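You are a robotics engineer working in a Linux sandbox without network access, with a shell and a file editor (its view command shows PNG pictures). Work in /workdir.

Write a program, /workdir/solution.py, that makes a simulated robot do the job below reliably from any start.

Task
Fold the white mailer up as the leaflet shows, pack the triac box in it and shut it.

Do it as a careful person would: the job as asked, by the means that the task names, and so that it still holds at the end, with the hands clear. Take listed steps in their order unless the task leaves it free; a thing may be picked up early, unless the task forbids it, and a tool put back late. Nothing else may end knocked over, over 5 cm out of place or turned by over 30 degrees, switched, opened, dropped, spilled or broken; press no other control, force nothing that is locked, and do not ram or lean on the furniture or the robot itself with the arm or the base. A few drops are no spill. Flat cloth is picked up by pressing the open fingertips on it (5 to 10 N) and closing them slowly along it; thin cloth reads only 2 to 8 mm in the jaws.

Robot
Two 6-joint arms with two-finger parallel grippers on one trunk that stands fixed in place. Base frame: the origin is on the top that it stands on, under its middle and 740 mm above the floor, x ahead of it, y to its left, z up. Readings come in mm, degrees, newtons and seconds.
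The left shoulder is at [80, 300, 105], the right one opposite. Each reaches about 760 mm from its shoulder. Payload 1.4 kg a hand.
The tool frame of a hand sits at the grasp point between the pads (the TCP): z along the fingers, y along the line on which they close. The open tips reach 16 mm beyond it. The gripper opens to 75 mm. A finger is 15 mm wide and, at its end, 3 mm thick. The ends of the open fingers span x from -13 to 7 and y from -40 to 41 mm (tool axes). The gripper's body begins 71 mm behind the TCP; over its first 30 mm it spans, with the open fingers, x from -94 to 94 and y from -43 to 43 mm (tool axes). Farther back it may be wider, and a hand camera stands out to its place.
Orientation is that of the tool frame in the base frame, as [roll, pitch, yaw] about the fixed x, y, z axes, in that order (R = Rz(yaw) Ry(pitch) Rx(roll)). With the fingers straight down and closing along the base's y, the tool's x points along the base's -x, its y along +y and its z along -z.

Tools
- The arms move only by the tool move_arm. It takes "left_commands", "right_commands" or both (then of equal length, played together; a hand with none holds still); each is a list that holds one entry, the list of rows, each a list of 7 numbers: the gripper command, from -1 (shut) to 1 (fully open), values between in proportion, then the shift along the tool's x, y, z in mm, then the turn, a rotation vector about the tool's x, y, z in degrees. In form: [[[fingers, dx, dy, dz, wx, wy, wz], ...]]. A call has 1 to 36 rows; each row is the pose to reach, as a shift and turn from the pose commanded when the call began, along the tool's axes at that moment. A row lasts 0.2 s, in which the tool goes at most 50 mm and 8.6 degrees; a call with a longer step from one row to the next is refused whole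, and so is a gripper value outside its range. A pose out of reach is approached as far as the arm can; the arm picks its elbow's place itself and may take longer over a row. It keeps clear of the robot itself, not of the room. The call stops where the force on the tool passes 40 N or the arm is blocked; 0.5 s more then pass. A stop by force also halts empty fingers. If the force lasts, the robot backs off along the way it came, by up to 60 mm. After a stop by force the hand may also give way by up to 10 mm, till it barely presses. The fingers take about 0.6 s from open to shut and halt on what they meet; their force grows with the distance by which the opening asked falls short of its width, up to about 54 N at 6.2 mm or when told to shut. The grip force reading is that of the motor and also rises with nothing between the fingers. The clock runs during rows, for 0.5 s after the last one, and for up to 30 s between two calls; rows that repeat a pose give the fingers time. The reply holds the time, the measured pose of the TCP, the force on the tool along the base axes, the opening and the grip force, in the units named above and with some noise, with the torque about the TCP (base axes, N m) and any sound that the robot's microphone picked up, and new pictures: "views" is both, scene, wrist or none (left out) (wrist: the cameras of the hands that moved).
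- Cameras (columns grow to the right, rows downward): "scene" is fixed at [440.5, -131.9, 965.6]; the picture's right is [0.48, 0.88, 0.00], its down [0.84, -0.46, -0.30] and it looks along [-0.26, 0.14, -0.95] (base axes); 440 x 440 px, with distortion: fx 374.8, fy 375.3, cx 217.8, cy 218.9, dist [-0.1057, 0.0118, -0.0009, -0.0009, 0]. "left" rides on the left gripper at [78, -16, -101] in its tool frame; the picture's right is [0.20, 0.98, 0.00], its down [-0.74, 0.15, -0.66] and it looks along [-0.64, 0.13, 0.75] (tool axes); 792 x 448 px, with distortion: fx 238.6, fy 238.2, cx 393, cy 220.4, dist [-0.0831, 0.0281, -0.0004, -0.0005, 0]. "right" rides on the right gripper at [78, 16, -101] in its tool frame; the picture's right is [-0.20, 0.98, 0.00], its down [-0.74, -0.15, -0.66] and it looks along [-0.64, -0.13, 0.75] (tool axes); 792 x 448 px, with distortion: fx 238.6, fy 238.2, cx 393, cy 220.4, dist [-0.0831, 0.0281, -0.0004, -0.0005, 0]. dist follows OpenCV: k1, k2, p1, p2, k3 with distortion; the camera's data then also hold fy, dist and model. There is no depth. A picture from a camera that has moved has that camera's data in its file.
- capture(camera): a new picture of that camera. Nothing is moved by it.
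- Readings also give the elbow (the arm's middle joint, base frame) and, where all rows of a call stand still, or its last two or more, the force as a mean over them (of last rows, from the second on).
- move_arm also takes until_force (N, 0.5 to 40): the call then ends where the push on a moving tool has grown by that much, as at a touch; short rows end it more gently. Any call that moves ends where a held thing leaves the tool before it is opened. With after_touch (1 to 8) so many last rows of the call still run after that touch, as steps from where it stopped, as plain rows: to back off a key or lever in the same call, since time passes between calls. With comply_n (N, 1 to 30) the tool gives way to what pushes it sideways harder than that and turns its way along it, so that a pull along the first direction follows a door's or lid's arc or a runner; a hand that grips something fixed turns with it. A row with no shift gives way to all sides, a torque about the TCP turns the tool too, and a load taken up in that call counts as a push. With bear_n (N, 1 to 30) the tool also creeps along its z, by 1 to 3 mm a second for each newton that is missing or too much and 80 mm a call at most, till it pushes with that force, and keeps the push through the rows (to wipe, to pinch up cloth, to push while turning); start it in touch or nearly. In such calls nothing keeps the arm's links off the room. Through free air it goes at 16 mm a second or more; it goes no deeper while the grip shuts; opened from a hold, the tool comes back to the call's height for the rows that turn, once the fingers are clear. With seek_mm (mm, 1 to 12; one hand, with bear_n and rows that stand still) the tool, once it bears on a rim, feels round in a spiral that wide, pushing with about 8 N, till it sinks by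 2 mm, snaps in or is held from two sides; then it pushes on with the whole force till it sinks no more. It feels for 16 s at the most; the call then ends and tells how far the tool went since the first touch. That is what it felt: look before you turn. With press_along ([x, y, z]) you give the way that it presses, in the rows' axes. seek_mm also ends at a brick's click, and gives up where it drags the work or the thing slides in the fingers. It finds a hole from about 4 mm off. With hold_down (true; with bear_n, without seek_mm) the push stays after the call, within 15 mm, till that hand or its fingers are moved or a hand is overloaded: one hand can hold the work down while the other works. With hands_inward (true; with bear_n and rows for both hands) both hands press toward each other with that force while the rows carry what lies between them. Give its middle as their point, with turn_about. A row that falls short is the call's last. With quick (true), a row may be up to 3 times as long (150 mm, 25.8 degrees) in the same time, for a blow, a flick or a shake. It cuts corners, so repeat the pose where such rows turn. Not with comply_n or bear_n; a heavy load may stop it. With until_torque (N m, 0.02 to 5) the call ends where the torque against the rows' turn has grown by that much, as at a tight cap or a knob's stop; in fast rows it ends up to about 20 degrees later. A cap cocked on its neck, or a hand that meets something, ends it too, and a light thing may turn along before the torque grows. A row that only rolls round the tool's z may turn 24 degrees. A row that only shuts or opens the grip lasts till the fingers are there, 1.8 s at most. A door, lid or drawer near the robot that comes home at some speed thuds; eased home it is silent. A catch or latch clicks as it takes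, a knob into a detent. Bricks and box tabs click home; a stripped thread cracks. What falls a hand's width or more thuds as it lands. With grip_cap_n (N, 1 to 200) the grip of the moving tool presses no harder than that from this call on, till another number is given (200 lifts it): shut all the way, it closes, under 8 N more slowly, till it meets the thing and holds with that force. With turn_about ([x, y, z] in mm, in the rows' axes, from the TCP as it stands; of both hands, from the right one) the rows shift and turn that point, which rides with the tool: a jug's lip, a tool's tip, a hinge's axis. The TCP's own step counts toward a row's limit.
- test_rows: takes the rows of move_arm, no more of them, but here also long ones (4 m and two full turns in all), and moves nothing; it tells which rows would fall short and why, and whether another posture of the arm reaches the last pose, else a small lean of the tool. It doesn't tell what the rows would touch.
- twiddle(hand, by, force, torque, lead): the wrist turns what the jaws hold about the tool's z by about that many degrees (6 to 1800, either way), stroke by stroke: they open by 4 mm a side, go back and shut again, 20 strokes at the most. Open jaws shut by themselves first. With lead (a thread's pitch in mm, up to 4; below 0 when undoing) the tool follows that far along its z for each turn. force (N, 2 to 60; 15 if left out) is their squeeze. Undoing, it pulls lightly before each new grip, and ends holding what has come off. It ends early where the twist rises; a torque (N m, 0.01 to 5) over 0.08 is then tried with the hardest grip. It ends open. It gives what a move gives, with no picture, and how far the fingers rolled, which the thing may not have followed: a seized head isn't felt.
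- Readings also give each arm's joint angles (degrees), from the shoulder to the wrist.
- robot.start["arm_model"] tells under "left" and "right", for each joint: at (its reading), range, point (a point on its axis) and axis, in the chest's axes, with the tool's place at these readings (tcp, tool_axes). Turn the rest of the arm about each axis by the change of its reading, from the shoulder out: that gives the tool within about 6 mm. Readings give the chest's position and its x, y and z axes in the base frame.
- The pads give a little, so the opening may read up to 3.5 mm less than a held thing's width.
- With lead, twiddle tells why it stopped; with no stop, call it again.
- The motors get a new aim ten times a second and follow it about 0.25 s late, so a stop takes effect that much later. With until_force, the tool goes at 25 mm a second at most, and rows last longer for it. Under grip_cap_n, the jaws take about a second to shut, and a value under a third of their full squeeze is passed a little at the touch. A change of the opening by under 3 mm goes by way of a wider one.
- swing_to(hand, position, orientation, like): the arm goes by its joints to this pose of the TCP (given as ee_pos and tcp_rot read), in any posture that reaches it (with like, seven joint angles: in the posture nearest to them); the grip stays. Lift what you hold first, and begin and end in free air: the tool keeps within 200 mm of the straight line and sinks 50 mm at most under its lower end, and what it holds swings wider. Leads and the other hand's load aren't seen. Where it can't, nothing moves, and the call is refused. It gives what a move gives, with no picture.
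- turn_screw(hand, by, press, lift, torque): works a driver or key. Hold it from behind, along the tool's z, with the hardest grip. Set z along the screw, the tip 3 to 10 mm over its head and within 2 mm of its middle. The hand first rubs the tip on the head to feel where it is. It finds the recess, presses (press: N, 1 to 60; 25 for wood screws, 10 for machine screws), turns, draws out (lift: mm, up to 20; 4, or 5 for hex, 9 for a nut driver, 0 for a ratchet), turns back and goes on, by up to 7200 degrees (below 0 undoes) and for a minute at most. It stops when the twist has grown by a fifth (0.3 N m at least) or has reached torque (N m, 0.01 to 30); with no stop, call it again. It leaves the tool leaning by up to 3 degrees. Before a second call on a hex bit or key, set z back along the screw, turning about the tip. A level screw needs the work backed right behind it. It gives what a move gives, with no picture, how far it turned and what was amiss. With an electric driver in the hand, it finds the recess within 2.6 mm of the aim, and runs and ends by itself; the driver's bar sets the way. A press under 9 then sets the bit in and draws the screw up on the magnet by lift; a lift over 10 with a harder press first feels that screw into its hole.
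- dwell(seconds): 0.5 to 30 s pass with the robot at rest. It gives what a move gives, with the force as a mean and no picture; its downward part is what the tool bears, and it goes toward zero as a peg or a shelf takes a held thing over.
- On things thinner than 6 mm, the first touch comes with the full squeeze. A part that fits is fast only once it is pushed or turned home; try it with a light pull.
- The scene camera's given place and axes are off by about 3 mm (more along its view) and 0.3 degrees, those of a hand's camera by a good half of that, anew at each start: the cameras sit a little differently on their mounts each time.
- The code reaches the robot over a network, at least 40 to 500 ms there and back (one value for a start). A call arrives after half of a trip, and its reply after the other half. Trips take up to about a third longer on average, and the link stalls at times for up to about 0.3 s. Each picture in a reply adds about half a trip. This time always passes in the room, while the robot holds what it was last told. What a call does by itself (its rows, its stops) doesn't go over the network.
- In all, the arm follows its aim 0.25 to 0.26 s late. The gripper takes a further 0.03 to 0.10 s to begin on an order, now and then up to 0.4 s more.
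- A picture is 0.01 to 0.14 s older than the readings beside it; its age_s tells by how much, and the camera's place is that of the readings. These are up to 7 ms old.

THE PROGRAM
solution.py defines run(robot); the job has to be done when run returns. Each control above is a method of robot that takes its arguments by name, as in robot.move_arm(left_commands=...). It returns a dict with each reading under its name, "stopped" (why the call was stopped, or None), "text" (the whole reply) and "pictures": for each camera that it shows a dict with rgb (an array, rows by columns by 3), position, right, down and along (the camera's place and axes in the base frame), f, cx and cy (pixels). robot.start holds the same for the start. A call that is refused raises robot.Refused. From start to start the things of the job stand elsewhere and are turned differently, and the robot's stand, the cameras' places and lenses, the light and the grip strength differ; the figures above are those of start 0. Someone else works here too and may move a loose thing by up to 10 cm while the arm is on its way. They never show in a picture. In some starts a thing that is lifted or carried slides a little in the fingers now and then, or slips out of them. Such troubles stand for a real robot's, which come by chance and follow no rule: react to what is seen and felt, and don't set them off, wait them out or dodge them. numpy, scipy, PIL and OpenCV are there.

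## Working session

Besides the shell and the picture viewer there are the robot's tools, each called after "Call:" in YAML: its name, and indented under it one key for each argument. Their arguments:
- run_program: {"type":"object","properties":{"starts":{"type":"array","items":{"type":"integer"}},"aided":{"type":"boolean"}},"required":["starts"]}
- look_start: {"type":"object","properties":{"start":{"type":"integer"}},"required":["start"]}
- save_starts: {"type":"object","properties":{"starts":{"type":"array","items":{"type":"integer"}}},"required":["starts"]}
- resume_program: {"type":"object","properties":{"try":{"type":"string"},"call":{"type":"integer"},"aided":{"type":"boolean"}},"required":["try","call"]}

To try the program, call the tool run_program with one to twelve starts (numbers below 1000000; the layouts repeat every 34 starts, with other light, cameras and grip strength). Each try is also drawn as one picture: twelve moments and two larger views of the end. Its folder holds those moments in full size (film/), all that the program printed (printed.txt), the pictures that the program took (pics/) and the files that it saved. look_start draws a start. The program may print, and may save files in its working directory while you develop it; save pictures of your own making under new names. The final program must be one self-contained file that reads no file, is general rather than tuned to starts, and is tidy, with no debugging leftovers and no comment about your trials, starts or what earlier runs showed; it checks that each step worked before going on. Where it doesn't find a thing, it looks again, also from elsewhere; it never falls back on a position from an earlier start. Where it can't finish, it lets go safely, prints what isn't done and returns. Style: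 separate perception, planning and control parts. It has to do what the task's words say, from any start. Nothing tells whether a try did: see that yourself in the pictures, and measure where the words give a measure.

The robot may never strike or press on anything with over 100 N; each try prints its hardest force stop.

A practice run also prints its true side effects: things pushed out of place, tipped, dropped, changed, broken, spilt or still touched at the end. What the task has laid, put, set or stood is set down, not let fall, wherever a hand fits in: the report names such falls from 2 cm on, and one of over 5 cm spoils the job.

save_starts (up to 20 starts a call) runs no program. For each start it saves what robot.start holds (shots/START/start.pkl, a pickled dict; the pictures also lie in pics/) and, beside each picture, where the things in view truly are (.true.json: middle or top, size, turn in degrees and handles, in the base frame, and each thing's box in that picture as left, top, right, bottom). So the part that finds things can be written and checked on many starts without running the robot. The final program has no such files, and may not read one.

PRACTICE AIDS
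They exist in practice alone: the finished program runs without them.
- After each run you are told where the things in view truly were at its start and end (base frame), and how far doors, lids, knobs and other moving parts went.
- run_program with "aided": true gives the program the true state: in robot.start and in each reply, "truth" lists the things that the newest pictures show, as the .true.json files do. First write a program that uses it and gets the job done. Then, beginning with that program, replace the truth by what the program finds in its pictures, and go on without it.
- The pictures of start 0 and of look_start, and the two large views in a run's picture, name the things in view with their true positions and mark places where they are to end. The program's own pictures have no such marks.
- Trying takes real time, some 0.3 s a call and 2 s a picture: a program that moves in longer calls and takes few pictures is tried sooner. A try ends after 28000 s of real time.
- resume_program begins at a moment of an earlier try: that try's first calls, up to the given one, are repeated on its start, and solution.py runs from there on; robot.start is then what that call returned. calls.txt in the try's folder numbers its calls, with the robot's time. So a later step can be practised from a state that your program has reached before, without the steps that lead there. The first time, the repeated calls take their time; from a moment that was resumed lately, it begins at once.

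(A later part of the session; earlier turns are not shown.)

```bash
cd /workdir && diff -r bak/src_057 src
```

```text
diff -r bak/src_057/p1_geometry.py src/p1_geometry.py
206c206
< EAR_HINGE, WING_HINGE, LID_HINGE, FLAP_HINGE = 85.0, 76.7, 99.6, 199.0
---
> EAR_HINGE, WING_HINGE, LID_HINGE, FLAP_HINGE, FLAP_END = 85.0, 76.7, 99.6, 199.0, 241.5
230c230
<                   both_halves([(72.5, FLAP_HINGE), (72.5, 223), (70, 232), (64, 239), (55, 241.5)])),
---
>                   both_halves([(72.5, FLAP_HINGE), (72.5, 223), (70, 232), (64, 239), (55, FLAP_END)])),
diff -r bak/src_057/p2_perception.py src/p2_perception.py
190a191,195
> def table_goes_on(view, eye):
>     """Whether the table shows farther ahead than the blank could be worked on at its edge."""
>     return (view.ground(eye, np.arange(440, 580, 4), np.arange(-400, 400, 4)) < -0.5).mean() > 0.05
> 
> 
diff -r bak/src_057/p3_planning.py src/p3_planning.py
45a46,47
> AHEAD = 440       # on a table that goes on, the blank keeps this near, and the hands out of the space where things may stand
> KEEP_OUT = Obstacle(pose(turned(30 * Y), (400, 0, 0)), (0, -600, -100), (300, 600, 500))
194a197,205
> def folding_place(edge):
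>     """Where the long walls are raised: one row of ears and a wing overhang the table, if it has an edge near."""
>     return np.array([edge - 50, 38, 180] if edge < np.inf else [232, 80, 180])
> 
> 
> def foremost(place):
>     return apply(on_table(*place), RIM[1])[:, 0].max()
> 
> 
212c223,226
<         return self.start + np.r_[change[:2] * min(1, 2 * share), wrapped(change[2]) * share]
---
>         place = self.start + np.r_[change[:2] * min(1, 2 * share), wrapped(change[2]) * share]
>         if self.edge == np.inf:
>             place[0] -= max(0, foremost(place) - max(AHEAD, foremost(self.start)))
>         return place
321,323c335,345
< LongWall = namedtuple("LongWall", "name side y radius leans press_lean press")
< BACK_WALL = LongWall("back", RIGHT, 0, 38, (62, 56, 37), 30, 17)
< FRONT_WALL = LongWall("front", LEFT, 70, 39, (55, 55, 55), 55, 15.5)
---
> LongWall = namedtuple("LongWall", "name side y radius leans press_lean press rim")
> Rim = namedtuple("Rim", "y radius push lift top enough")  # the cut edge by which a wall is pried off the table
> BACK_WALL = LongWall("back", RIGHT, 0, 38, (62, 56, 37), 30, 17, Rim(35, FLAP_END - HALF_WIDTH, 6, 1.6, 100, 38))
> FRONT_WALL = LongWall("front", LEFT, 70, 39, (55, 55, 55), 55, 15.5, Rim(25, 48.5, 10, 5.5, 48, 10))
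> 
> 
> def pry_key(rim, angle, lean, push=0, lift=0, gap=0):
>     """The pad of the outer finger at a cut edge; it pushes toward the hinge and lifts round it."""
>     swing = about(-Y, (HALF_WIDTH, 0, CARD / 2), angle)
>     place = apply(swing, (HALF_WIDTH + rim.radius + gap, rim.y, 0))
>     return Key(across(lean), place, swing[:3, :3] @ (-push, 0, lift), 60, (0, -30, TIP[2]))
diff -r bak/src_057/p5_job.py src/p5_job.py
14c14
<         self.edge = None      # how far ahead the table ends
---
>         self.edge = None      # how far ahead the table ends; infinite if it goes on
21c21
<                 ("slide the mailer to the table's edge", self.slide_to_edge),
---
>                 ("slide the blank into place", self.slide_blank),
97c97,98
<         return self.tracker.obstacles() + arm_obstacles(-side, self.arms.joints(-side) + self.tracker.joint_error(-side))
---
>         other_arm = arm_obstacles(-side, self.arms.joints(-side) + self.tracker.joint_error(-side))
>         return self.tracker.obstacles() + other_arm + [KEEP_OUT] * (self.edge == np.inf)
168a170,172
>         view = self.arms.view(SCENE)
>         if table_goes_on(view, self.tracker.eye(view)):
>             self.edge = np.inf
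182c186
<         raise Setback("the table's edge is not to be seen")
---
>         return np.inf
278,280c282,284
<     def slide_to_edge(self):
<         """Turn the blank so that one row of ears and a wing overhang the table, where fingers get under them."""
<         goal = np.array([self.edge - 50, 38, 180])
---
>     def slide_blank(self):
>         """Turn the blank so that each hand has one of the long walls before it."""
>         goal = folding_place(self.edge)
312a317,348
>     def pry_up(self, wall):
>         """Where nothing overhangs the table, pry a long wall up till the fingers fit behind it."""
>         for effort in (1, 1.25, 1.5):
>             if self.measure(wall.side, wall.name) < wall.rim.enough:
>                 self.pry(wall, effort * wall.rim.push)
>         self.check(wall.side, wall.name, wall.rim.enough, 100)
> 
>     def pry(self, wall, push):
>         """The upright finger lifts the cut edge a little by friction, then leans to wedge under it and levers it up."""
>         side, rim = wall.side, wall.rim
>         start = max(0, self.angle(wall.name) - np.degrees(8 / rim.radius))
>         down = 2 * (start < 2)
>         self.approach(side, moved(pry_key(rim, start, 8, gap=12), 25 * Z))
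>         self.go(side, moved(pry_key(rim, start, 8, gap=12), 6 * Z), pry_key(rim, start, 8, 0, -down, 12), step=8, hold=1)
>         self.go(side, *(pry_key(rim, start, 8, force, -down) for force in (2, push)), step=5, hold=1)
>         self.expect(side, wall.name, rim.top / 2 - 3, rim.top / 4)
>         for lean in (8, 20, 35, 48):
>             self.go(side, pry_key(rim, start + 7, lean, push, 0.45 * rim.lift), step=5, turn=5, hold=1)
>         arc = np.linspace(start + 15, rim.top, 7)
>         self.go(side, *(pry_key(rim, angle, 52, 2, rim.lift, -10) for angle in arc), step=10, hold=10)
>         self.go(side, *(pry_key(rim, share * rim.top, 52, gap=gap) for share, gap in ((0.7, -10), (0.5, -5), (0.5, 25))))
>         self.tracker.loosen(3, 2, 3)
> 
>     def pry_front_wall(self):
>         """This comes first, since the raised lid would leave the holding hand no room."""
>         above = Key(across(49), (10, 0, 50), width=0)
>         self.approach(RIGHT, above)
>         self.hold_floor(RIGHT, above.turn, 0, 0, 22)
>         self.pry_up(FRONT_WALL)
>         self.go(RIGHT, Key(above.turn, (0, 0, 6)), above)
>         self.rest(RIGHT)
> 
353c389
<             self.slide_to_edge()
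---
>             self.slide_blank()
354a391,392
>             if self.edge == np.inf and self.measure(LEFT, "front") < FRONT_WALL.rim.enough:
>                 self.pry_front_wall()
361c399,401
<             if self.angle("back") < 38:
---
>             if self.edge == np.inf:
>                 self.pry_up(BACK_WALL)
>             if self.angle("back") < BACK_WALL.rim.enough:
376c416
<         holding, y = across(0, 25), FRONT_WALL.y
---
>         holding, y, height = across(0, 25), FRONT_WALL.y, -18 if self.edge < np.inf else 4
385c425
<                 self.go(LEFT, Key(across(55), (120, y, -18)), Key(across(55), (90, y, -18)), step=12, hold=1)
---
>                 self.go(LEFT, *(Key(across(55), (x, y, height)) for x in (120, 90)), step=12, hold=1)
```

Call:
run_program:
  starts: [31,65]
  aided: true

```text
start 31: the program ran to its end; ended at 261 s after 97 calls; force stops 0; side effects: none; picture: runs/063_start31/film.png
truly, at the start (base frame, mm): white mailer middle [150.0, 70.0, 2.0], turned -64.0 degrees; triac box middle [190.0, -247.0, 14.0], turned 129.0 degrees; white mailer inside top [154.0, 71.0, 3.0], turned -64.0 degrees; white mailer tuck flap middle [348.0, 165.0, 2.0], turned to 0.0 degrees (shut 90.0, open 0.0); white mailer left lid wing middle [245.0, 220.0, 2.0], turned to 0.0 degrees (shut 90.0, open 0.0); white mailer lid middle [285.0, 135.0, 2.0], turned to -0.0 degrees (shut 90.0, open 0.0); white mailer left back ear middle [170.0, 198.0, 2.0], turned to 0.0 degrees (shut 90.0, open 0.0); white mailer right lid wing middle [327.0, 51.0, 2.0], turned to 0.0 degrees (shut 90.0, open 0.0); white mailer back wall middle [218.0, 103.0, 2.0], turned to -0.0 degrees (shut 90.0, open 0.0); leaflet middle [546.0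, -41.0, 133.0], turned -104.0 degrees; white mailer right inner wall middle [223.0, -80.0, 2.0], turned to 0.0 degrees (shut 90.0, open 0.0); white mailer right wall top middle [211.0, -56.0, 2.0], turned to 0.0 degrees (shut 90.0, open 0.0); white mailer right back ear middle [264.0, 6.0, 2.0], turned to 0.0 degrees (shut 90.0, open 0.0); white mailer left outer wall middle [101.0, 171.0, 2.0], turned to -0.0 degrees (shut 90.0, open 0.0); white mailer left wall top middle [89.0, 195.0, 2.0], turned to -0.0 degrees (shut 90.0, open 0.0); white mailer left inner wall middle [77.0, 219.0, 2.0], turned to 0.0 degrees (shut 90.0, open 0.0)
truly, at the end (base frame, mm): white mailer middle [219.0, 72.0, 2.0], turned 179.0 degrees; triac box middle [230.0, -337.0, 14.0], turned -179.0 degrees; white mailer inside top [219.0, 68.0, 3.0], turned 179.0 degrees; white mailer left front ear middle [327.0, 144.0, 3.0], turned to 0.0 degrees (shut 90.0, open 0.0); white mailer front wall middle [220.0, 147.0, 3.0], turned to 4.2 degrees (shut 90.0, open 0.0); white mailer tuck flap middle [216.0, -148.0, 2.0], turned to 0.0 degrees (shut 90.0, open 0.0); white mailer left lid wing middle [311.0, -81.0, 2.0], turned to 0.0 degrees (shut 90.0, open 0.0); white mailer left outer wall middle [332.0, 70.0, 2.0], turned to 0.0 degrees (shut 90.0, open 0.0); white mailer left wall top middle [359.0, 69.0, 2.0], turned to -0.0 degrees (shut 90.0, open 0.0); white mailer lid middle [217.0, -78.0, 2.0], turned to -0.0 degrees (shut 90.0, open 0.0); white mailer left inner wall middle [386.0, 69.0, 2.0], turned to -0.0 degrees (shut 90.0, open 0.0); white mailer right front ear middle [113.0, 147.0, 3.0], turned to 0.1 degrees (shut 90.0, open 0.0); white mailer left back ear middle [325.0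, -4.0, 2.0], turned to 0.0 degrees (shut 90.0, open 0.0); leaflet middle [546.0, -41.0, 133.0], turned -104.0 degrees; white mailer right lid wing middle [123.0, -78.0, 2.0], turned to 0.1 degrees (shut 90.0, open 0.0); white mailer back wall middle [218.0, -4.0, 2.0], turned to 0.0 degrees (shut 90.0, open 0.0)
truly, parts that move: white mailer tuck flap turns from 90 (shut) to 0 (open) degrees: 0 at the start, 0 to 0 on the way, 0 at the end; white mailer left lid wing turns from 90 (shut) to 0 (open) degrees: 0 at the start, 0 to 0 on the way, 0 at the end; white mailer lid turns from 90 (shut) to 0 (open) degrees: -0 at the start, -0 to -0 on the way, -0 at the end; white mailer left back ear turns from 90 (shut) to 0 (open) degrees: 0 at the start, 0 to 0 on the way, 0 at the end; white mailer right lid wing turns from 90 (shut) to 0 (open) degrees: 0 at the start, 0 to 0.1 on the way, 0.1 at the end; white mailer back wall turns from 90 (shut) to 0 (open) degrees: -0 at the start, -0 to -0 on the way, 0 at the end; white mailer right inner wall turns from 90 (shut) to 0 (open) degrees: 0 at the start, 0 to 0 on the way, -0 at the end; white mailer right wall top turns from 90 (shut) to 0 (open) degrees: 0 at the start, 0 to 0 on the way, -0 at the end

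start 65: the program ran to its end; ended at 320 s after 118 calls; force stops 0; side effects: none; picture: runs/063_start65/film.png
truly, at the start (base frame, mm): white mailer middle [150.0, 70.0, 2.0], turned -64.0 degrees; triac box middle [190.0, -247.0, 14.0], turned 129.0 degrees; white mailer inside top [154.0, 71.0, 3.0], turned -64.0 degrees; white mailer tuck flap middle [348.0, 165.0, 2.0], turned to 0.0 degrees (shut 90.0, open 0.0); white mailer left lid wing middle [245.0, 220.0, 2.0], turned to 0.0 degrees (shut 90.0, open 0.0); white mailer lid middle [285.0, 135.0, 2.0], turned to -0.0 degrees (shut 90.0, open 0.0); white mailer left back ear middle [170.0, 198.0, 2.0], turned to 0.0 degrees (shut 90.0, open 0.0); white mailer right lid wing middle [327.0, 51.0, 2.0], turned to 0.0 degrees (shut 90.0, open 0.0); white mailer back wall middle [218.0, 103.0, 2.0], turned to -0.0 degrees (shut 90.0, open 0.0); leaflet middle [546.0, -41.0, 133.0], turned -104.0 degrees; white mailer right inner wall middle [223.0, -80.0, 2.0], turned to 0.0 degrees (shut 90.0, open 0.0); white mailer right wall top middle [211.0, -56.0, 2.0], turned to 0.0 degrees (shut 90.0, open 0.0); white mailer right back ear middle [264.0, 6.0, 2.0], turned to 0.0 degrees (shut 90.0, open 0.0); white mailer left outer wall middle [101.0, 171.0, 2.0], turned to -0.0 degrees (shut 90.0, open 0.0); white mailer left wall top middle [89.0, 195.0, 2.0], turned to -0.0 degrees (shut 90.0, open 0.0); white mailer left inner wall middle [77.0, 219.0, 2.0], turned to 0.0 degrees (shut 90.0, open 0.0)
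truly, at the end (base frame, mm): white mailer middle [220.0, 71.0, 2.0], turned 178.0 degrees; triac box middle [231.0, -337.0, 14.0], turned -180.0 degrees; white mailer inside top [220.0, 67.0, 3.0], turned 178.0 degrees; white mailer left front ear middle [329.0, 142.0, 2.0], turned to 0.0 degrees (shut 90.0, open 0.0); white mailer front wall middle [222.0, 146.0, 2.0], turned to 0.4 degrees (shut 90.0, open 0.0); white mailer tuck flap middle [214.0, -148.0, 2.0], turned to 0.0 degrees (shut 90.0, open 0.0); white mailer left lid wing middle [310.0, -82.0, 2.0], turned to 0.0 degrees (shut 90.0, open 0.0); white mailer left outer wall middle [333.0, 68.0, 2.0], turned to 0.0 degrees (shut 90.0, open 0.0); white mailer left wall top middle [360.0, 67.0, 2.0], turned to -0.0 degrees (shut 90.0, open 0.0); white mailer lid middle [216.0, -78.0, 2.0], turned to 0.0 degrees (shut 90.0, open 0.0); white mailer left inner wall middle [387.0, 67.0, 2.0], turned to -0.0 degrees (shut 90.0, open 0.0); white mailer right front ear middle [115.0, 148.0, 2.0], turned to 0.1 degrees (shut 90.0, open 0.0); white mailer left back ear middle [325.0, -6.0, 2.0], turned to 0.0 degrees (shut 90.0, open 0.0); leaflet middle [546.0, -41.0, 133.0], turned -104.0 degrees; white mailer right lid wing middle [122.0, -77.0, 2.0], turned to 0.0 degrees (shut 90.0, open 0.0); white mailer back wall middle [218.0, -4.0, 2.0], turned to 0.0 degrees (shut 90.0, open 0.0)
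truly, parts that move: white mailer tuck flap turns from 90 (shut) to 0 (open) degrees: 0 at the start, 0 to 0 on the way, 0 at the end; white mailer left lid wing turns from 90 (shut) to 0 (open) degrees: 0 at the start, 0 to 0 on the way, 0 at the end; white mailer lid turns from 90 (shut) to 0 (open) degrees: -0 at the start, -0 to -0 on the way, 0 at the end; white mailer left back ear turns from 90 (shut) to 0 (open) degrees: 0 at the start, 0 to 0 on the way, 0 at the end; white mailer right lid wing turns from 90 (shut) to 0 (open) degrees: 0 at the start, 0 to 0 on the way, 0 at the end; white mailer back wall turns from 90 (shut) to 0 (open) degrees: -0 at the start, -0 to -0 on the way, 0 at the end; white mailer right inner wall turns from 90 (shut) to 0 (open) degrees: 0 at the start, 0 to 0 on the way, -0 at the end; white mailer right wall top turns from 90 (shut) to 0 (open) degrees: 0 at the start, 0 to 0 on the way, -0 at the end
```

```bash
cd /workdir && ./o 63 - 3,4 | grep -v ' ok ' | head -150
```

```text
17:06
== 063_start31
0#0  @150,70,-64 t0
1#20 
2#31  @220,73,179 t0 (#39 d13)
3#40 
 hold#53 R 0,-1,11 e0,-1,3 F0,0,1 w0
 hold#54 R 4,-7,6 e4,-7,5 F4,-2,27 w0
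   pry#57 L 113,26,1 e1,1,1 F0,0,4 w60
   pry#58 L 104,21,2 e4,-4,2 F10,1,4 w60
   pry#59 L 104,21,5 e4,-4,-1 F13,0,-3 w60 F3
   pry#60 L 105,22,5 e5,-3,-1 F11,1,-1 w61 F6
   pry#61 L 64,27,27 e-36,2,21 F2,1,0 w60 F0
   pry#62 L 68,21,34 e-32,-4,28 F-1,0,0 w60
   pry#63 L 61,21,46 e-17,-4,17 F0,0,0 w60
   pry#64 L 117,23,30 e-2,-2,0 F-2,-3,0 w60
   pry#69 L 112,25,1 e0,0,1 F1,0,5 w60
   pry#70 L 105,19,2 e5,-6,2 F16,0,0 w61
   pry#71 L 105,20,3 e6,-5,-2 F14,0,-2 w61 F2
   pry#72 L 106,21,4 e6,-4,-2 F13,2,-1 w61 F5
   pry#73 L 61,22,28 e-39,-3,22 F1,1,0 w60 F0
   pry#74 L 61,20,39 e-38,-5,33 F-1,0,-1 w60
   pry#75 L 59,23,48 e-19,-2,19 F1,1,0 w60
   pry#76 L 116,24,31 e-3,-1,1 F0,0,0 w60
   pry#81 L 111,25,1 e-1,0,1 F0,0,3 w59
   pry#82 L 107,18,2 e7,-7,2 F16,1,3 w61
   pry#83 L 107,18,2 e7,-7,-4 F16,0,-1 w61
   pry#84 L 107,20,4 e7,-5,-2 F16,2,-1 w61 F4
   pry#85 L 106,21,4 e7,-4,-2 F16,0,0 w61 F8
   pry#86 L 105,23,3 e6,-2,-3 F16,0,-1 w60
   pry#87 L 103,23,11 e24,-2,-19 F14,-2,-2 w60 F17
   pry#88 L 122,24,26 e2,-1,-4 F-1,-1,-1 w59 F4
Setback at 'raise the back wall': the front stands at 5 degrees
 let_#96 R 54,-17,60 e-1,1,0 F-1,1,0 w13
Not done: raise the back wall
end #97 16:44 err 4,-2,-5,-38,-31,-83 -14,11,-11,2,24,-16
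== 063_start65
0#0  @150,70,-64 t0
1#20 
2#52  @222,72,179 t0 (#60 d15)
3#61 
 hold#74 R 0,0,11 e0,0,3 F0,1,0 w0
 hold#75 R 1,-4,8 e1,-4,7 F3,-1,26 w0
   pry#78 L 114,27,1 e2,2,1 F0,0,4 w60
   pry#79 L 104,21,2 e4,-4,2 F10,1,5 w60
   pry#80 L 104,21,2 e4,-4,-4 F11,0,-1 w60 F2
   pry#81 L 104,22,5 e4,-3,-1 F11,1,-2 w60 F6
   pry#82 L 62,26,30 e-38,1,25 F1,2,0 w60 F0
   pry#83 L 69,22,33 e-31,-3,28 F0,0,0 w60
   pry#84 L 61,22,47 e-18,-3,18 F-1,0,0 w60
   pry#85 L 118,24,32 e-1,-1,2 F-1,-2,0 w60
   pry#90 L 111,27,0 e-1,2,0 F0,0,1 w59
   pry#91 L 106,19,1 e6,-6,1 F13,0,4 w60
   pry#92 L 105,20,1 e6,-5,-4 F14,-1,-1 w60
   pry#93 L 106,20,5 e6,-5,-1 F13,1,0 w60 F7
   pry#94 L 60,23,30 e-40,-2,24 F0,2,0 w60 F0
   pry#95 L 62,21,39 e-38,-4,33 F0,0,0 w60
   pry#96 L 59,22,47 e-19,-3,18 F0,1,0 w60
   pry#97 L 117,25,31 e-3,0,1 F-2,-1,0 w60
   pry#102 L 112,26,1 e0,1,1 F0,0,4 w59
   pry#103 L 107,16,2 e7,-9,2 F15,0,5 w61
   pry#104 L 107,17,3 e7,-8,-3 F17,0,-3 w61
   pry#105 L 107,18,5 e7,-7,-1 F16,1,-2 w61 F6
   pry#106 L 62,19,26 e-38,-6,20 F1,-2,0 w59 F0
   pry#107 L 57,19,44 e-43,-6,38 F0,-2,0 w59
   pry#108 L 60,23,48 e-18,-2,19 F1,0,-1 w59
   pry#109 L 118,24,30 e-1,-1,0 F0,-1,0 w59
Setback at 'raise the back wall': the front stands at 2 degrees
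 let_#117 R 52,-18,59 e-1,-1,-1 F-1,2,0 w14
Not done: raise the back wall
end #118 16:44 err 2,-6,0,-39,-31,-80 -13,9,-11,4,24,-18
```

```bash
cd /workdir && sed -n 1,165p src/p5_job.py
```

```text
# ======================================================================================
# The job: the leaflet's steps, each checked and tried again where it did not work
# ======================================================================================

class Job:
    TRIES = 3

    def __init__(self, robot):
        self.tracker = Tracker()
        self.arms = Arms(robot, self.tracker)
        self.quarter = 0      # the keys' frame is turned by this from the mailer's
        self.edge = None      # how far ahead the table ends; infinite if it goes on
        self.triac = None     # where the triac box lies on the table, if that is known
        self.holder = None    # the hand that holds the front wall, with the frame and lean of its grip

    def steps(self):
        return [("find the mailer", self.find_mailer),
                ("make room for the mailer", self.park_triac),
                ("slide the blank into place", self.slide_blank),
                ("raise the back wall", self.raise_back_wall),
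                ("raise the front wall", self.raise_front_wall),
                ("fold the left ears in", lambda: self.fold_ears(LEFT)),
                ("fold the left side wall", lambda: self.fold_side(LEFT)),
                ("fold the right ears in", lambda: self.fold_ears(RIGHT)),
                ("fold the right side wall", lambda: self.fold_side(RIGHT)),
                ("pack the triac box", self.pack),
                ("bend the left wing", lambda: self.bend_wing(LEFT)),
                ("bend the right wing", lambda: self.bend_wing(RIGHT)),
                ("bend the tuck flap", self.bend_flap),
                ("shut the lid", self.shut_lid)]

    def run(self):
        steps = self.steps()
        for number, (name, step) in enumerate(steps):
            if not self.attempt(name, step):
                print("Not done:", "; ".join(name for name, _ in steps[number:]))
                return
        print("The mailer is folded, packed and shut.")

    def attempt(self, name, step):
        for number in range(self.TRIES):
            try:
                if number:
                    self.tracker.loosen(15, 6, 6)
                    self.survey()
                step()
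                return True
            except (Setback, self.arms.robot.Refused) as trouble:
                print(f"Setback at '{name}': {trouble}")
                self.let_go()
        return False

    # ---- Moving and looking

    def frame(self):
        x, y, yaw = self.tracker.place()
        return on_table(x, y, yaw + self.quarter)

    def angle(self, name, side=RIGHT):
        return self.tracker.angles()[own(side, name)]

    def angles(self, side):
        return {name: self.angle(name, side) for name in list(RIGHT_HALF)[1:]}

    def expect(self, side, name, angle, spread):
        self.tracker.expect_fold(own(side, name), angle, spread)

    def measure(self, side, name):
        """The angle of a fold; unless it is known, this hand looks at it from one place after another."""
        name = own(side, name)
        if self.tracker.spreads()[name] > 2:
            seen = False
            for _ in self.tour(side, self.tracker.landmarks(name), 4):
                seen |= self.look(side)
                if self.tracker.spreads()[name] < 2:
                    break
            if not seen:
                raise Setback("the mailer is not where it should be")
        return self.tracker.angles()[name]

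    def check(self, side, name, low, high):
        angle = self.measure(side, name)
        if not low <= angle <= high:
            raise Setback(f"the {own(side, name)} stands at {angle:.0f} degrees")

    def tip(self, side, tip=TIP):
        """Where a point of the hand is, in the terms of that hand's keys."""
        return apply(invert(self.frame()) @ self.arms.tool(side), np.multiply(tip, (1, side, 1))) * (side, 1, 1)

    def go(self, side, *keys, frame=None, **options):
        frame = self.frame() if frame is None else frame
        self.arms.move(side, [target_of(key, frame, side) for key in keys], **options)

    def obstacles(self, side):
        other_arm = arm_obstacles(-side, self.arms.joints(-side) + self.tracker.joint_error(-side))
        return self.tracker.obstacles() + other_arm + [KEEP_OUT] * (self.edge == np.inf)

    def travel(self, side, target):
        """Glide to a target, round the mailer and the other hand."""
        for stop in detour(side, self.arms.joints(side), joints_for(side, target.tool), self.obstacles(side)) + [target]:
            self.arms.glide(side, stop)

    def tour(self, side, spots, count):
        """Bring the hand to one pose after another from which it sees the spots."""
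        for target in view_targets(side, spots, count, self.obstacles(side)):
            self.travel(side, target)
            yield

    def rest(self, side):
        self.travel(side, rest_target(side))

    def look(self, camera, search=False):
        """Take a picture and bring the mailer's place and folds up to date; tells whether it was seen."""
        view = self.arms.view(camera)
        return (not search and self.tracker.update(view)) or self.tracker.update(view, search=True)

    def approach(self, side, key):
        """Glide to a key in free air and look from there; follow the mailer if it has moved."""
        for _ in range(3):
            aim = target_of(key, self.frame(), side)
            self.travel(side, aim)
            if not self.look(side) and not self.look(SCENE):
                raise Setback("the mailer is not where it should be")
            if np.linalg.norm(target_of(key, self.frame(), side).tool[:3, 3] - aim.tool[:3, 3]) < 15:
                return

    def overlook(self, side, count=1):
        """Look at the mailer from above; tells whether it was seen."""
        return sum(self.look(side) for _ in self.tour(side, self.tracker.landmarks(), count)) > 0

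    def locate(self):
        """Search the whole table for the mailer."""
        self.tracker.expect_place(self.tracker.place(), 300, 90)
        if self.look(SCENE, search=True):
            return
        for side in (RIGHT, LEFT):
            found = any(self.look(SCENE, search=True) or self.look(side, search=True)
                        for _ in self.tour(side, table_spots((80, 330), (50 * side, -330 * side)), 3))
            self.rest(side)
            if found:
                return
        raise Setback("the mailer is not to be seen")

    def survey(self, count=1):
        """Look at the mailer with each hand in turn, which also shows the errors of that arm."""
        for side in sorted(SIDES, key=lambda side: side * self.tracker.place()[1]):
            if not self.overlook(side, count):
                self.locate()
                self.overlook(side, count)
            self.rest(side)

    def let_go(self):
        """Open what grips, draw both hands back along their fingers and bring them to rest."""
        self.holder = None
        for side in SIDES:
            try:
                self.arms.relax(side)
                self.arms.grip(side, min(self.arms.width(side) + 14, FULLY_OPEN), grip_cap_n=200)
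                with suppress(OutOfReach):
                    self.arms.move(side, way_out(side, self.arms.joints(side), self.tracker.obstacles()))
                self.rest(side)
            except (Setback, self.arms.robot.Refused) as trouble:
                print(f"The {HAND[side]} hand could not be drawn back: {trouble}")
```

```bash
cd /workdir && sed -n 276,470p src/p5_job.py
```

```text
            self.check_triac_held(side)
            self.arms.grip(side, FULLY_OPEN, grip_cap_n=200)
            self.triac = np.array(places[-1])
            self.arms.move(side, [triac_target(places[-1], grasp, 75)])
        self.rest(self.triac_side())

    def slide_blank(self):
        """Turn the blank so that each hand has one of the long walls before it."""
        goal = folding_place(self.edge)
        for miss in ((0, 0), (0, 0), (2, 2), (-2, -2), (2, -2), (-2, 2), (0, 0)):
            off = self.tracker.place() - goal
            if -7 < off[0] < 9 and abs(off[1]) < 15 and abs(wrapped(off[2])) < 4:
                return
            self.drag(goal, miss)
        raise Setback("the blank does not follow the finger")

    def drag(self, goal, miss):
        """Drag the blank toward the goal; the finger aims beside the slot by the miss that is allowed for."""
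        plan = best_drag(self.tracker.place(), goal, self.edge)
        if plan is None:
            raise Setback("no slot of the blank is within reach")
        side = plan.side
        self.travel(side, plan.hover())
        seen = self.look(side)
        if seen and np.linalg.norm(self.tracker.place()[:2] - plan.start[:2]) < 15:
            plan.start = self.tracker.place() + (*miss, 0)
            with suppress(OutOfReach):
                self.arms.move(side, plan.enter(), step=10, hold=1)
            self.arms.move(side, plan.way(), step=8, turn=4, hold=1)
            self.arms.move(side, [plan.target(plan.share, height) for height in (2, 40)], step=10)
            self.tracker.expect_place(plan.place(plan.share), 5, 3)
        if not self.overlook(side):
            self.locate()
        self.rest(side)

    # ---- Front and back wall

    def hold_floor(self, side, turn, x, y, force):
        self.go(side, Key(turn, (x, y, 30), width=0), Key(turn, (x, y, 8)), step=14)
        self.go(side, Key(turn, (x, y, 1), -force * Z), step=12, hold=1)

    def pry_up(self, wall):
        """Where nothing overhangs the table, pry a long wall up till the fingers fit behind it."""
        for effort in (1, 1.25, 1.5):
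            if self.measure(wall.side, wall.name) < wall.rim.enough:
                self.pry(wall, effort * wall.rim.push)
        self.check(wall.side, wall.name, wall.rim.enough, 100)

    def pry(self, wall, push):
        """The upright finger lifts the cut edge a little by friction, then leans to wedge under it and levers it up."""
        side, rim = wall.side, wall.rim
        start = max(0, self.angle(wall.name) - np.degrees(8 / rim.radius))
        down = 2 * (start < 2)
        self.approach(side, moved(pry_key(rim, start, 8, gap=12), 25 * Z))
        self.go(side, moved(pry_key(rim, start, 8, gap=12), 6 * Z), pry_key(rim, start, 8, 0, -down, 12), step=8, hold=1)
        self.go(side, *(pry_key(rim, start, 8, force, -down) for force in (2, push)), step=5, hold=1)
        self.expect(side, wall.name, rim.top / 2 - 3, rim.top / 4)
        for lean in (8, 20, 35, 48):
            self.go(side, pry_key(rim, start + 7, lean, push, 0.45 * rim.lift), step=5, turn=5, hold=1)
        arc = np.linspace(start + 15, rim.top, 7)
        self.go(side, *(pry_key(rim, angle, 52, 2, rim.lift, -10) for angle in arc), step=10, hold=10)
        self.go(side, *(pry_key(rim, share * rim.top, 52, gap=gap) for share, gap in ((0.7, -10), (0.5, -5), (0.5, 25))))
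        self.tracker.loosen(3, 2, 3)

    def pry_front_wall(self):
        """This comes first, since the raised lid would leave the holding hand no room."""
        above = Key(across(49), (10, 0, 50), width=0)
        self.approach(RIGHT, above)
        self.hold_floor(RIGHT, above.turn, 0, 0, 22)
        self.pry_up(FRONT_WALL)
        self.go(RIGHT, Key(above.turn, (0, 0, 6)), above)
        self.rest(RIGHT)

    def push_wall_over(self, wall):
        """Push a long wall far over, harder where it lags, with the fingertips kept below its rim."""
        start, extra, outward = self.angle(wall.name), 0, 0.4
        if start > 30:
            self.go(wall.side, wall_key(wall, start - 20), step=12)
        for angle in np.linspace(start, 140, int((140 - start) / 17) + 2):
            force = min(0.6 + 0.14 * (angle - start) + 1.2 * (start < 30), 6.1) + extra
            self.go(wall.side, wall_key(wall, angle, force, outward), step=8, hold=1)
            reached, radius = wall_contact(self.tip(wall.side))
            extra = np.clip(extra + 0.12 * (angle - reached), -2, 5)
            outward = np.clip(outward + 0.12 * (wall.radius - radius), -1.5, 1.5)
        self.expect(wall.side, wall.name, 80, 15)
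        self.go(wall.side, wall_press_key(wall, 138, 9), step=5, hold=1)

    def crease_wall(self, wall, extra):
        """Press the wall far over for a while, so that it springs back no farther than upright."""
        self.go(wall.side, wall_press_key(wall, 143, 0.7 * wall.press), step=5, hold=2)
        for force in wall.press + extra + np.array([0, 2, 4]):
            self.go(wall.side, wall_press_key(wall, 148, force), step=5, hold=3)
            if wall_contact(self.tip(wall.side))[0] > 145:
                break
        self.expect(wall.side, wall.name, 86, 15)
        for side in SIDES:
            self.expect(side, wall.name + " ear", -18, 12)
        self.arms.wait(20)
        self.go(wall.side, *(wall_key(wall, angle, inset=3) for angle in (140, 130, 110, 90, 75)))
        self.tracker.loosen(9, 4, 3)

    def lever_back_wall(self):
        self.approach(RIGHT, Key(across(57), (205, 98, 30), width=0))
        self.go(RIGHT, Key(across(57), (205, 98, -22)), Key(across(57), (172, 98, -22)), step=12, hold=1)
        self.expect(RIGHT, "back", 50, 15)
        self.go(RIGHT, *(lid_lever_key(angle, 1.8) for angle in (10, 25, 42, 60, 76, 90, 105)), step=14, hold=10)
        self.go(RIGHT, *(lid_lever_key(angle, 0) for angle in (90, 70, 50, 38)), Key(across(62), (140, 60, 45)))
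        self.tracker.loosen(1.5, 1.5, 3)
        self.look(LEFT)

    def raise_back_wall(self):
        self.quarter = 90
        if self.angle("back") < 20:
            self.slide_blank()
            self.survey(2)
            if self.edge == np.inf and self.measure(LEFT, "front") < FRONT_WALL.rim.enough:
                self.pry_front_wall()
        holding = across(49)
        for extra in (0, 2, 4):
            if self.measure(LEFT, "back") >= 82:
                break
            self.approach(LEFT, Key(holding, (30, 0, 50), width=0))
            self.hold_floor(LEFT, holding, 30, 0, 19)
            if self.edge == np.inf:
                self.pry_up(BACK_WALL)
            if self.angle("back") < BACK_WALL.rim.enough:
                self.lever_back_wall()
            else:
                self.approach(RIGHT, Key(across(62), (170, 0, 30), width=0))
            self.go(RIGHT, Key(across(62), (105, 0, 26)))
            self.push_wall_over(BACK_WALL)
            self.go(LEFT, Key(holding, (30, 0, 6)), Key(holding, (30, 0, 12)))
            self.go(LEFT, Key(holding, (120, 0, 25)), Key(across(35), (170, 20, 50)), step=30)
            self.crease_wall(BACK_WALL, extra)
            self.go(RIGHT, Key(across(57), (140, 0, 50)), Key(across(50), (190, 0, 70)))
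        self.check(LEFT, "back", 78, 100)
        self.rest(LEFT)

    def raise_front_wall(self):
        self.quarter = 90
        holding, y, height = across(0, 25), FRONT_WALL.y, -18 if self.edge < np.inf else 4
        for extra in (0, 2, 4):
            if self.measure(LEFT, "front") >= 83:
                break
            self.travel(LEFT, target_of(Key(across(40), (150, y, 70), width=0), self.frame(), LEFT))
            self.approach(RIGHT, Key(holding, (-20, -5, 65), width=0))
            self.hold_floor(RIGHT, holding, 0, -5, 22)
            self.approach(LEFT, Key(across(55), (122, y, 25), width=0))
            if self.angle("front") < 30:
                self.go(LEFT, *(Key(across(55), (x, y, height)) for x in (120, 90)), step=12, hold=1)
            self.push_wall_over(FRONT_WALL)
            self.crease_wall(FRONT_WALL, extra)
            self.go(LEFT, Key(across(55), (110, y, 50)), Key(across(40), (150, y, 70)))
            self.go(RIGHT, Key(holding, (0, -5, 6)), Key(holding, (-10, -5, 75)))
        self.check(LEFT, "front", 81, 100)
        self.rest(LEFT)

    # ---- Holding and carrying the mailer by its front wall

    def take(self, side, lean):
        self.approach(side, Key(along(lean), WALL_GRIP + 50 * Z, width=30))
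        top = panel_point("front", self.angles(side), (WALL_GRIP[0], -HALF_WIDTH - 42, CARD / 2))[0]
        self.go(side, Key(along(lean), top + 15 * Z), Key(along(lean), WALL_GRIP), step=14, hold=1)
        self.arms.grip(side, 0, grip_cap_n=200)
        self.holder = side, self.frame(), lean
        self.tracker.loosen(2, 1.5, 2)
        if not 0.7 < self.arms.width(side) < 6:
            raise Setback("the front wall is not in the hand")

    def move_holder(self, lift=0, roll=0, press=0):
        side, frame, lean = self.holder
        self.go(side, Key(turned(roll * Y) @ along(lean), WALL_GRIP + lift * Z, -press * Z), frame=frame, step=10, hold=1)

    def carry(self, goal):
        side, start, lean = self.holder
        self.tracker.expect_place(goal, 4, 2.5)
        self.holder = side, on_table(*goal), lean
        self.arms.move(side, carry_way(side, lean, start, on_table(*goal)), step=12, hold=1, carrying=True)

    def release(self):
        side, frame, lean = self.holder
        self.move_holder()
        self.arms.grip(side, 20)
        self.go(side, Key(along(lean), WALL_GRIP + (5, 0, 50)), frame=frame)
        self.holder = None
        self.tracker.loosen(2.5, 1.5, 2)
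        self.stand_by(side)

    def bring_to(self, worker, shift, turn):
        """Carry the mailer to where this hand can work on it, unless it lies there within so much."""
        goal = work_place(self.edge, worker)
        for _ in range(4):
            off = self.tracker.place() - goal
            if np.linalg.norm(off[:2]) < shift and abs(wrapped(off[2])) < turn:
                return
```

```bash
cd /workdir && cat src/p4_control.py && sed -n 1,75p src/p3_planning.py && sed -n 310,372p src/p3_planning.py
```

```text
# ======================================================================================
# Control: soft arms that are told where to rest and how hard to push
# ======================================================================================

class Setback(Exception):
    """A step did not go as it should."""


class OutOfReach(Setback):
    """The arm could not follow a row."""


class Arms:
    """Turns targets into the rows of move_arm, allowing for the joints' errors and their give."""

    def __init__(self, robot, tracker):
        self.robot, self.tracker, self.reply = robot, tracker, robot.start
        self.command = {side: self.told(side) for side in SIDES}
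        self.opening = {side: min(self.width(side), FULLY_OPEN) for side in SIDES}
        self.adrift, self.clicks = set(), 0

    def told(self, side):
        turn = Rotation.from_euler("xyz", self.reply[HAND[side] + "_tcp_rot"], degrees=True)
        return pose(turn.as_matrix(), self.reply[HAND[side] + "_ee_pos"])

    def width(self, side):
        return self.reply[HAND[side] + "_grip_width"]

    def joints(self, side):
        """The joints as read, with what the gears give under the hand's weight and its push."""
        read = joints_for(side, self.told(side))
        return read + sag(side, read) - (joints_for(side, self.command[side]) - read) * GEAR_GIVE / SERVO_GIVE

    def tool(self, side):
        return posture(side, self.joints(side) + self.tracker.joint_error(side)).tool

    def motor_joints(self, side, target):
        """The joints to ask for, so that the hand rests at the target and pushes with its force."""
        joints = joints_for(side, target.tool)
        push = joint_torques(posture(side, joints), target.tip, target.force)
        return joints - self.tracker.joint_error(side) - sag(side, joints) + push * (SERVO_GIVE + GEAR_GIVE)

    def move(self, side, targets, **options):
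        """Go through the targets in straight lines."""
        way, width = [], self.opening[side]
        for target in targets:
            width = width if target.width is None else target.width
            way.append((posture(side, self.motor_joints(side, target)).tool, width))
        self.play(side, way, **options)

    def glide(self, side, target):
        """Go to a target through free air by the joints."""
        start, end = joints_for(side, self.command[side]), self.motor_joints(side, target)
        count = int(np.abs(end - start).max() / 6) + 2
        widths = np.linspace(self.opening[side], self.opening[side] if target.width is None else target.width, count)
        way = [(posture(side, joints).tool, width) for joints, width in zip(np.linspace(start, end, count), widths)]
        try:
            self.play(side, way[1:], step=45, turn=8.3, hold=2)
        except OutOfReach:
            self.swing(side, way[-1][0])
            self.grip(side, widths[-1])
        if side in self.adrift:
            with suppress(self.robot.Refused):
                self.swing(side, self.command[side])

    def swing(self, side, tool):
        """Let the robot find its way to a pose; this also makes its commanded pose the one that is kept here."""
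        angles = Rotation.from_matrix(tool[:3, :3]).as_euler("xyz", degrees=True)
        self.reply = self.robot.swing_to(hand=HAND[side], position=tool[:3, 3].tolist(), orientation=angles.tolist(),
                                         like=list(self.reply[HAND[side] + "_joint angles"]))
        self.command[side] = tool
        self.adrift.discard(side)

    def grip(self, side, width, **options):
        self.play(side, [(self.command[side], width)], hold=3, **options)

    def relax(self, side):
        """Stop pushing."""
        self.play(side, [(self.told(side), self.opening[side])])

    def wait(self, seconds):
        self.reply = self.robot.dwell(seconds=seconds)

    def play(self, side, way, step=20, turn=7, hold=0, carrying=False, slips=5, **options):
        """Send (pose, opening) pairs as rows of at most so many mm and degrees; hold repeats the last.

        Card that slips from between the fingers stops both hands; unless it was being carried, they go on.
        """
        rows, (last, last_width) = [], (self.command[side], self.opening[side])
        for tool, width in way:
            length = max(np.linalg.norm(tool[:3, 3] - last[:3, 3]) / step, np.linalg.norm(turn_between(last, tool)) / turn)
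            shares = np.linspace(0, 1, int(length) + 2)[1:]
            rows += [(blend(last, tool, share), last_width + share * (width - last_width)) for share in shares]
            last, last_width = tool, width
        rows += rows[-1:] * hold
        other = self.command[-side], self.opening[-side]
        for first in range(0, len(rows), 36):
            stopped = self.send(side, rows[first:first + 36], options)
            if stopped:
                slip = re.search(rf"row (\d+).*{HAND[side]}.*held thing", stopped)
                if carrying or not slip or not slips:
                    raise Setback(stopped)
                self.play(-side, [other], step=12, carrying=True)
                return self.play(side, rows[first + int(slip[1]) - 1:], step, turn, slips=slips - 1, **options)

    def send(self, side, rows, options):
        start = self.command[side]
        commands = [[float(np.clip(2 * width / FULLY_OPEN - 1, -1, 1)), *apply(invert(start), tool[:3, 3]).tolist(),
                     *turn_between(start, tool).tolist()] for tool, width in rows]
        self.reply = self.robot.move_arm(**{HAND[side] + "_commands": [commands]}, **options)
        self.command[side], self.opening[side] = rows[-1]
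        self.clicks += len(re.findall(r"heard.*click", self.reply["text"]))
        stopped = self.reply["stopped"]
        short = re.search(r"out of reach.*?row (\d+).*?(?:short by ([\d.]+) mm.*)?$", self.reply["text"], re.MULTILINE)
        if stopped:
            self.command, self.adrift = {halted: self.told(halted) for halted in SIDES}, set(SIDES)
        elif short:
            (reached, _), (asked, self.opening[side]) = ([(start, 0)] + rows)[int(short[1]) - 1:][:2]
            length = np.linalg.norm(asked[:3, 3] - reached[:3, 3]) + 1e-9
            self.command[side] = blend(asked, reached, min(float(short[2] or 0) / length, 1))
            self.adrift.add(side)
            raise OutOfReach(short[0])
        return stopped

    def view(self, camera):
        picture = self.robot.capture(camera=CAMERA[camera])["pictures"][CAMERA[camera]]
        joints = {side: self.joints(side) for side in SIDES}
        told = None
        if camera != SCENE:
            self.tracker.follow_arm(camera, joints[camera])
            told = self.told(camera)
        return self.tracker.view(camera, picture, told, joints, {side: self.width(side) for side in SIDES})


# ======================================================================================
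# Planning: where the hands go. Keys lie in the mailer's frame and are written for the
# right hand; the left hand takes their mirror image.
# ======================================================================================

Key = namedtuple("Key", "turn place force width tip", defaults=((0, 0, 0), None, TIP))
Target = namedtuple("Target", "tool force width tip", defaults=((0, 0, 0), None, TIP))

DOWN = np.diag([1.0, -1, -1])
WALL_GRIP = np.array([40, -52.5, 26])


def along(out, forward=0):
    """Fingers down and closing along y, camera outward; the body leans out and to the front by so much."""
    return turned(forward * X) @ turned(out * Y) @ DOWN


def across(out, forward=0):
    """Fingers down and closing along x, camera to the front; the body leans out and to the front by so much."""
    return turned(out * Y) @ turned(forward * X) @ turned(-90 * Z) @ DOWN


def moved(key, shift, **changes):
    return key._replace(place=np.add(key.place, shift), **changes)


def target_of(key, frame, side=RIGHT):
    mirror, swap = np.diag([side, 1, 1]), np.diag([1, side, 1])
    turn, tip = mirror @ key.turn @ swap, swap @ key.tip
    tool = frame @ pose(turn, mirror @ key.place - turn @ tip)
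    return Target(tool, frame[:3, :3] @ mirror @ key.force, key.width, tip)


def panel_point(name, angles, point):
    """Where a point of the flat pattern's right half is, and which way the inside of its panel faces."""
    frame = panel_poses(angles, RIGHT_HALF)[name]
    return apply(frame, point), frame[:3, 2]


# ---- Free space -----------------------------------------------------------------------

SIDEWAYS = 435    # the arms keep this near the robot's middle, except to fetch a thing
ROUND_THINGS = 165  # the room that is left round a thing
AHEAD = 440       # on a table that goes on, the blank keeps this near, and the hands out of the space where things may stand
KEEP_OUT = Obstacle(pose(turned(30 * Y), (400, 0, 0)), (0, -600, -100), (300, 600, 500))


def rest_target(side):
    return target_of(Key(turned(180 * Z) @ along(10), (340, -290 * side, 130), width=FULLY_OPEN), np.eye(4))


def room_for(side, joints, sideways=SIDEWAYS):
    """The least room of a posture: in mm to the post, the arms and the room, a joint's degree counting 4."""
    arm = posture(side, joints)
    hand = outer_points(side, arm)
    room = [4 * np.min([joints - JOINT_LOW, JOINT_HIGH - joints]), 4 * (joints[2] - 20), hand[:, 0].min() + 90,
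            sideways - abs(arm.points[2, 1]) - 50, sideways - np.abs(hand[:, 1]).max(), 230 - (side * hand[:, 1]).max()]
    forearm = np.linspace(arm.points[2], arm.points[4], 8)
    for points, girth, obstacles in ((hand, 0, [*POST, *arm_links(arm)[:2]]), (forearm, 40, POST)):
        for start, end, radius in obstacles:
            span = np.subtract(end, start)
            share = np.clip((points - start) @ span / (span @ span), 0, 1)
            room.append(np.linalg.norm(points - start - np.outer(share, span), axis=1).min() - radius - girth)
    return min(room)


@lru_cache
def finger_points(width):
    return np.concatenate([filled(part) for part in hand_parts(RIGHT, width)[0][:-2]])


def room_at_foot(side, target):
    points = apply(target.tool, finger_points(target.width or TRIAC_SIZE[1])) * (1, -side, 1)
                for flip in (0, 180) for lean in leans for grip in grips for route in routes), key=merit)


# ---- Carrying the mailer by its front wall ---------------------------------------------

def work_place(edge, worker):
    """Where the mailer lies, its lid away from the robot, for this hand to work on its side."""
    return np.array([min(255, edge - 36), 43 * worker - 13, 270])


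def carry_way(side, lean, start, end):
    return [target_of(Key(along(lean), WALL_GRIP + lift * Z), blend(start, end, share), side)
            for share, lift in [(share, 8) for share in np.linspace(0, 1, 12)] + [(1, 0)]]


def best_carrier(start, end, preferred):
    """The hand and its lean with the most room for carrying the mailer from one frame to another."""
    def merit(choice):
        return min(room_along(choice[0], carry_way(*choice, start, end)), 25) + 10 * (choice[0] == preferred)

    return max(((side, lean) for side in SIDES for lean in (30, 15)), key=merit)


# ---- The long walls; these keys lie in a frame whose x points at the wall -------------

LongWall = namedtuple("LongWall", "name side y radius leans press_lean press rim")
Rim = namedtuple("Rim", "y radius push lift top enough")  # the cut edge by which a wall is pried off the table
BACK_WALL = LongWall("back", RIGHT, 0, 38, (62, 56, 37), 30, 17, Rim(35, FLAP_END - HALF_WIDTH, 6, 1.6, 100, 38))
FRONT_WALL = LongWall("front", LEFT, 70, 39, (55, 55, 55), 55, 15.5, Rim(25, 48.5, 10, 5.5, 48, 10))


def pry_key(rim, angle, lean, push=0, lift=0, gap=0):
    """The pad of the outer finger at a cut edge; it pushes toward the hinge and lifts round it."""
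    swing = about(-Y, (HALF_WIDTH, 0, CARD / 2), angle)
    place = apply(swing, (HALF_WIDTH + rim.radius + gap, rim.y, 0))
    return Key(across(lean), place, swing[:3, :3] @ (-push, 0, lift), 60, (0, -30, TIP[2]))


def wall_key(wall, angle, force=0, outward_force=0, inset=0):
    """The shut fingertips on the outside of a long wall that stands at this angle."""
    cos, sin = cos_sin(angle)
    outward, inward = np.array([cos, 0, sin]), np.array([-sin, 0, cos])
    place = (HALF_WIDTH, wall.y, CARD / 2) + (wall.radius - inset) * outward - 3.5 * inward
    return Key(across(np.interp(angle, (48, 85, 135), wall.leans)), place, force * inward + outward_force * outward, 0)


def wall_press_key(wall, angle, force):
    """Pressing down on the wall at a slant at which neither the fingers slip on it nor the mailer on the table."""
    cos, sin = cos_sin((180 - angle) / 2)
    lean = wall.press_lean if angle > 140 else wall.leans[-1]
    return wall_key(wall, angle)._replace(turn=across(lean), force=force * np.array([-sin, 0, -cos]))


def wall_contact(tip):
    """The angle of the long wall that the fingertips lean on, and their distance from its hinge."""
    x, z = tip[0] - HALF_WIDTH, tip[2] - CARD / 2
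    return np.degrees(np.arctan2(z, x) + 2.5 / np.hypot(x, z)), np.hypot(x, z)


def lid_lever_key(angle, force):
    """Under the wing that overhangs the table, which levers lid and back wall up."""
    cos, sin = cos_sin(angle)
    return Key(across(57), (HALF_WIDTH + 118 * cos, 98, 118 * sin), force * np.array([-sin, 0, cos]), 0)
```

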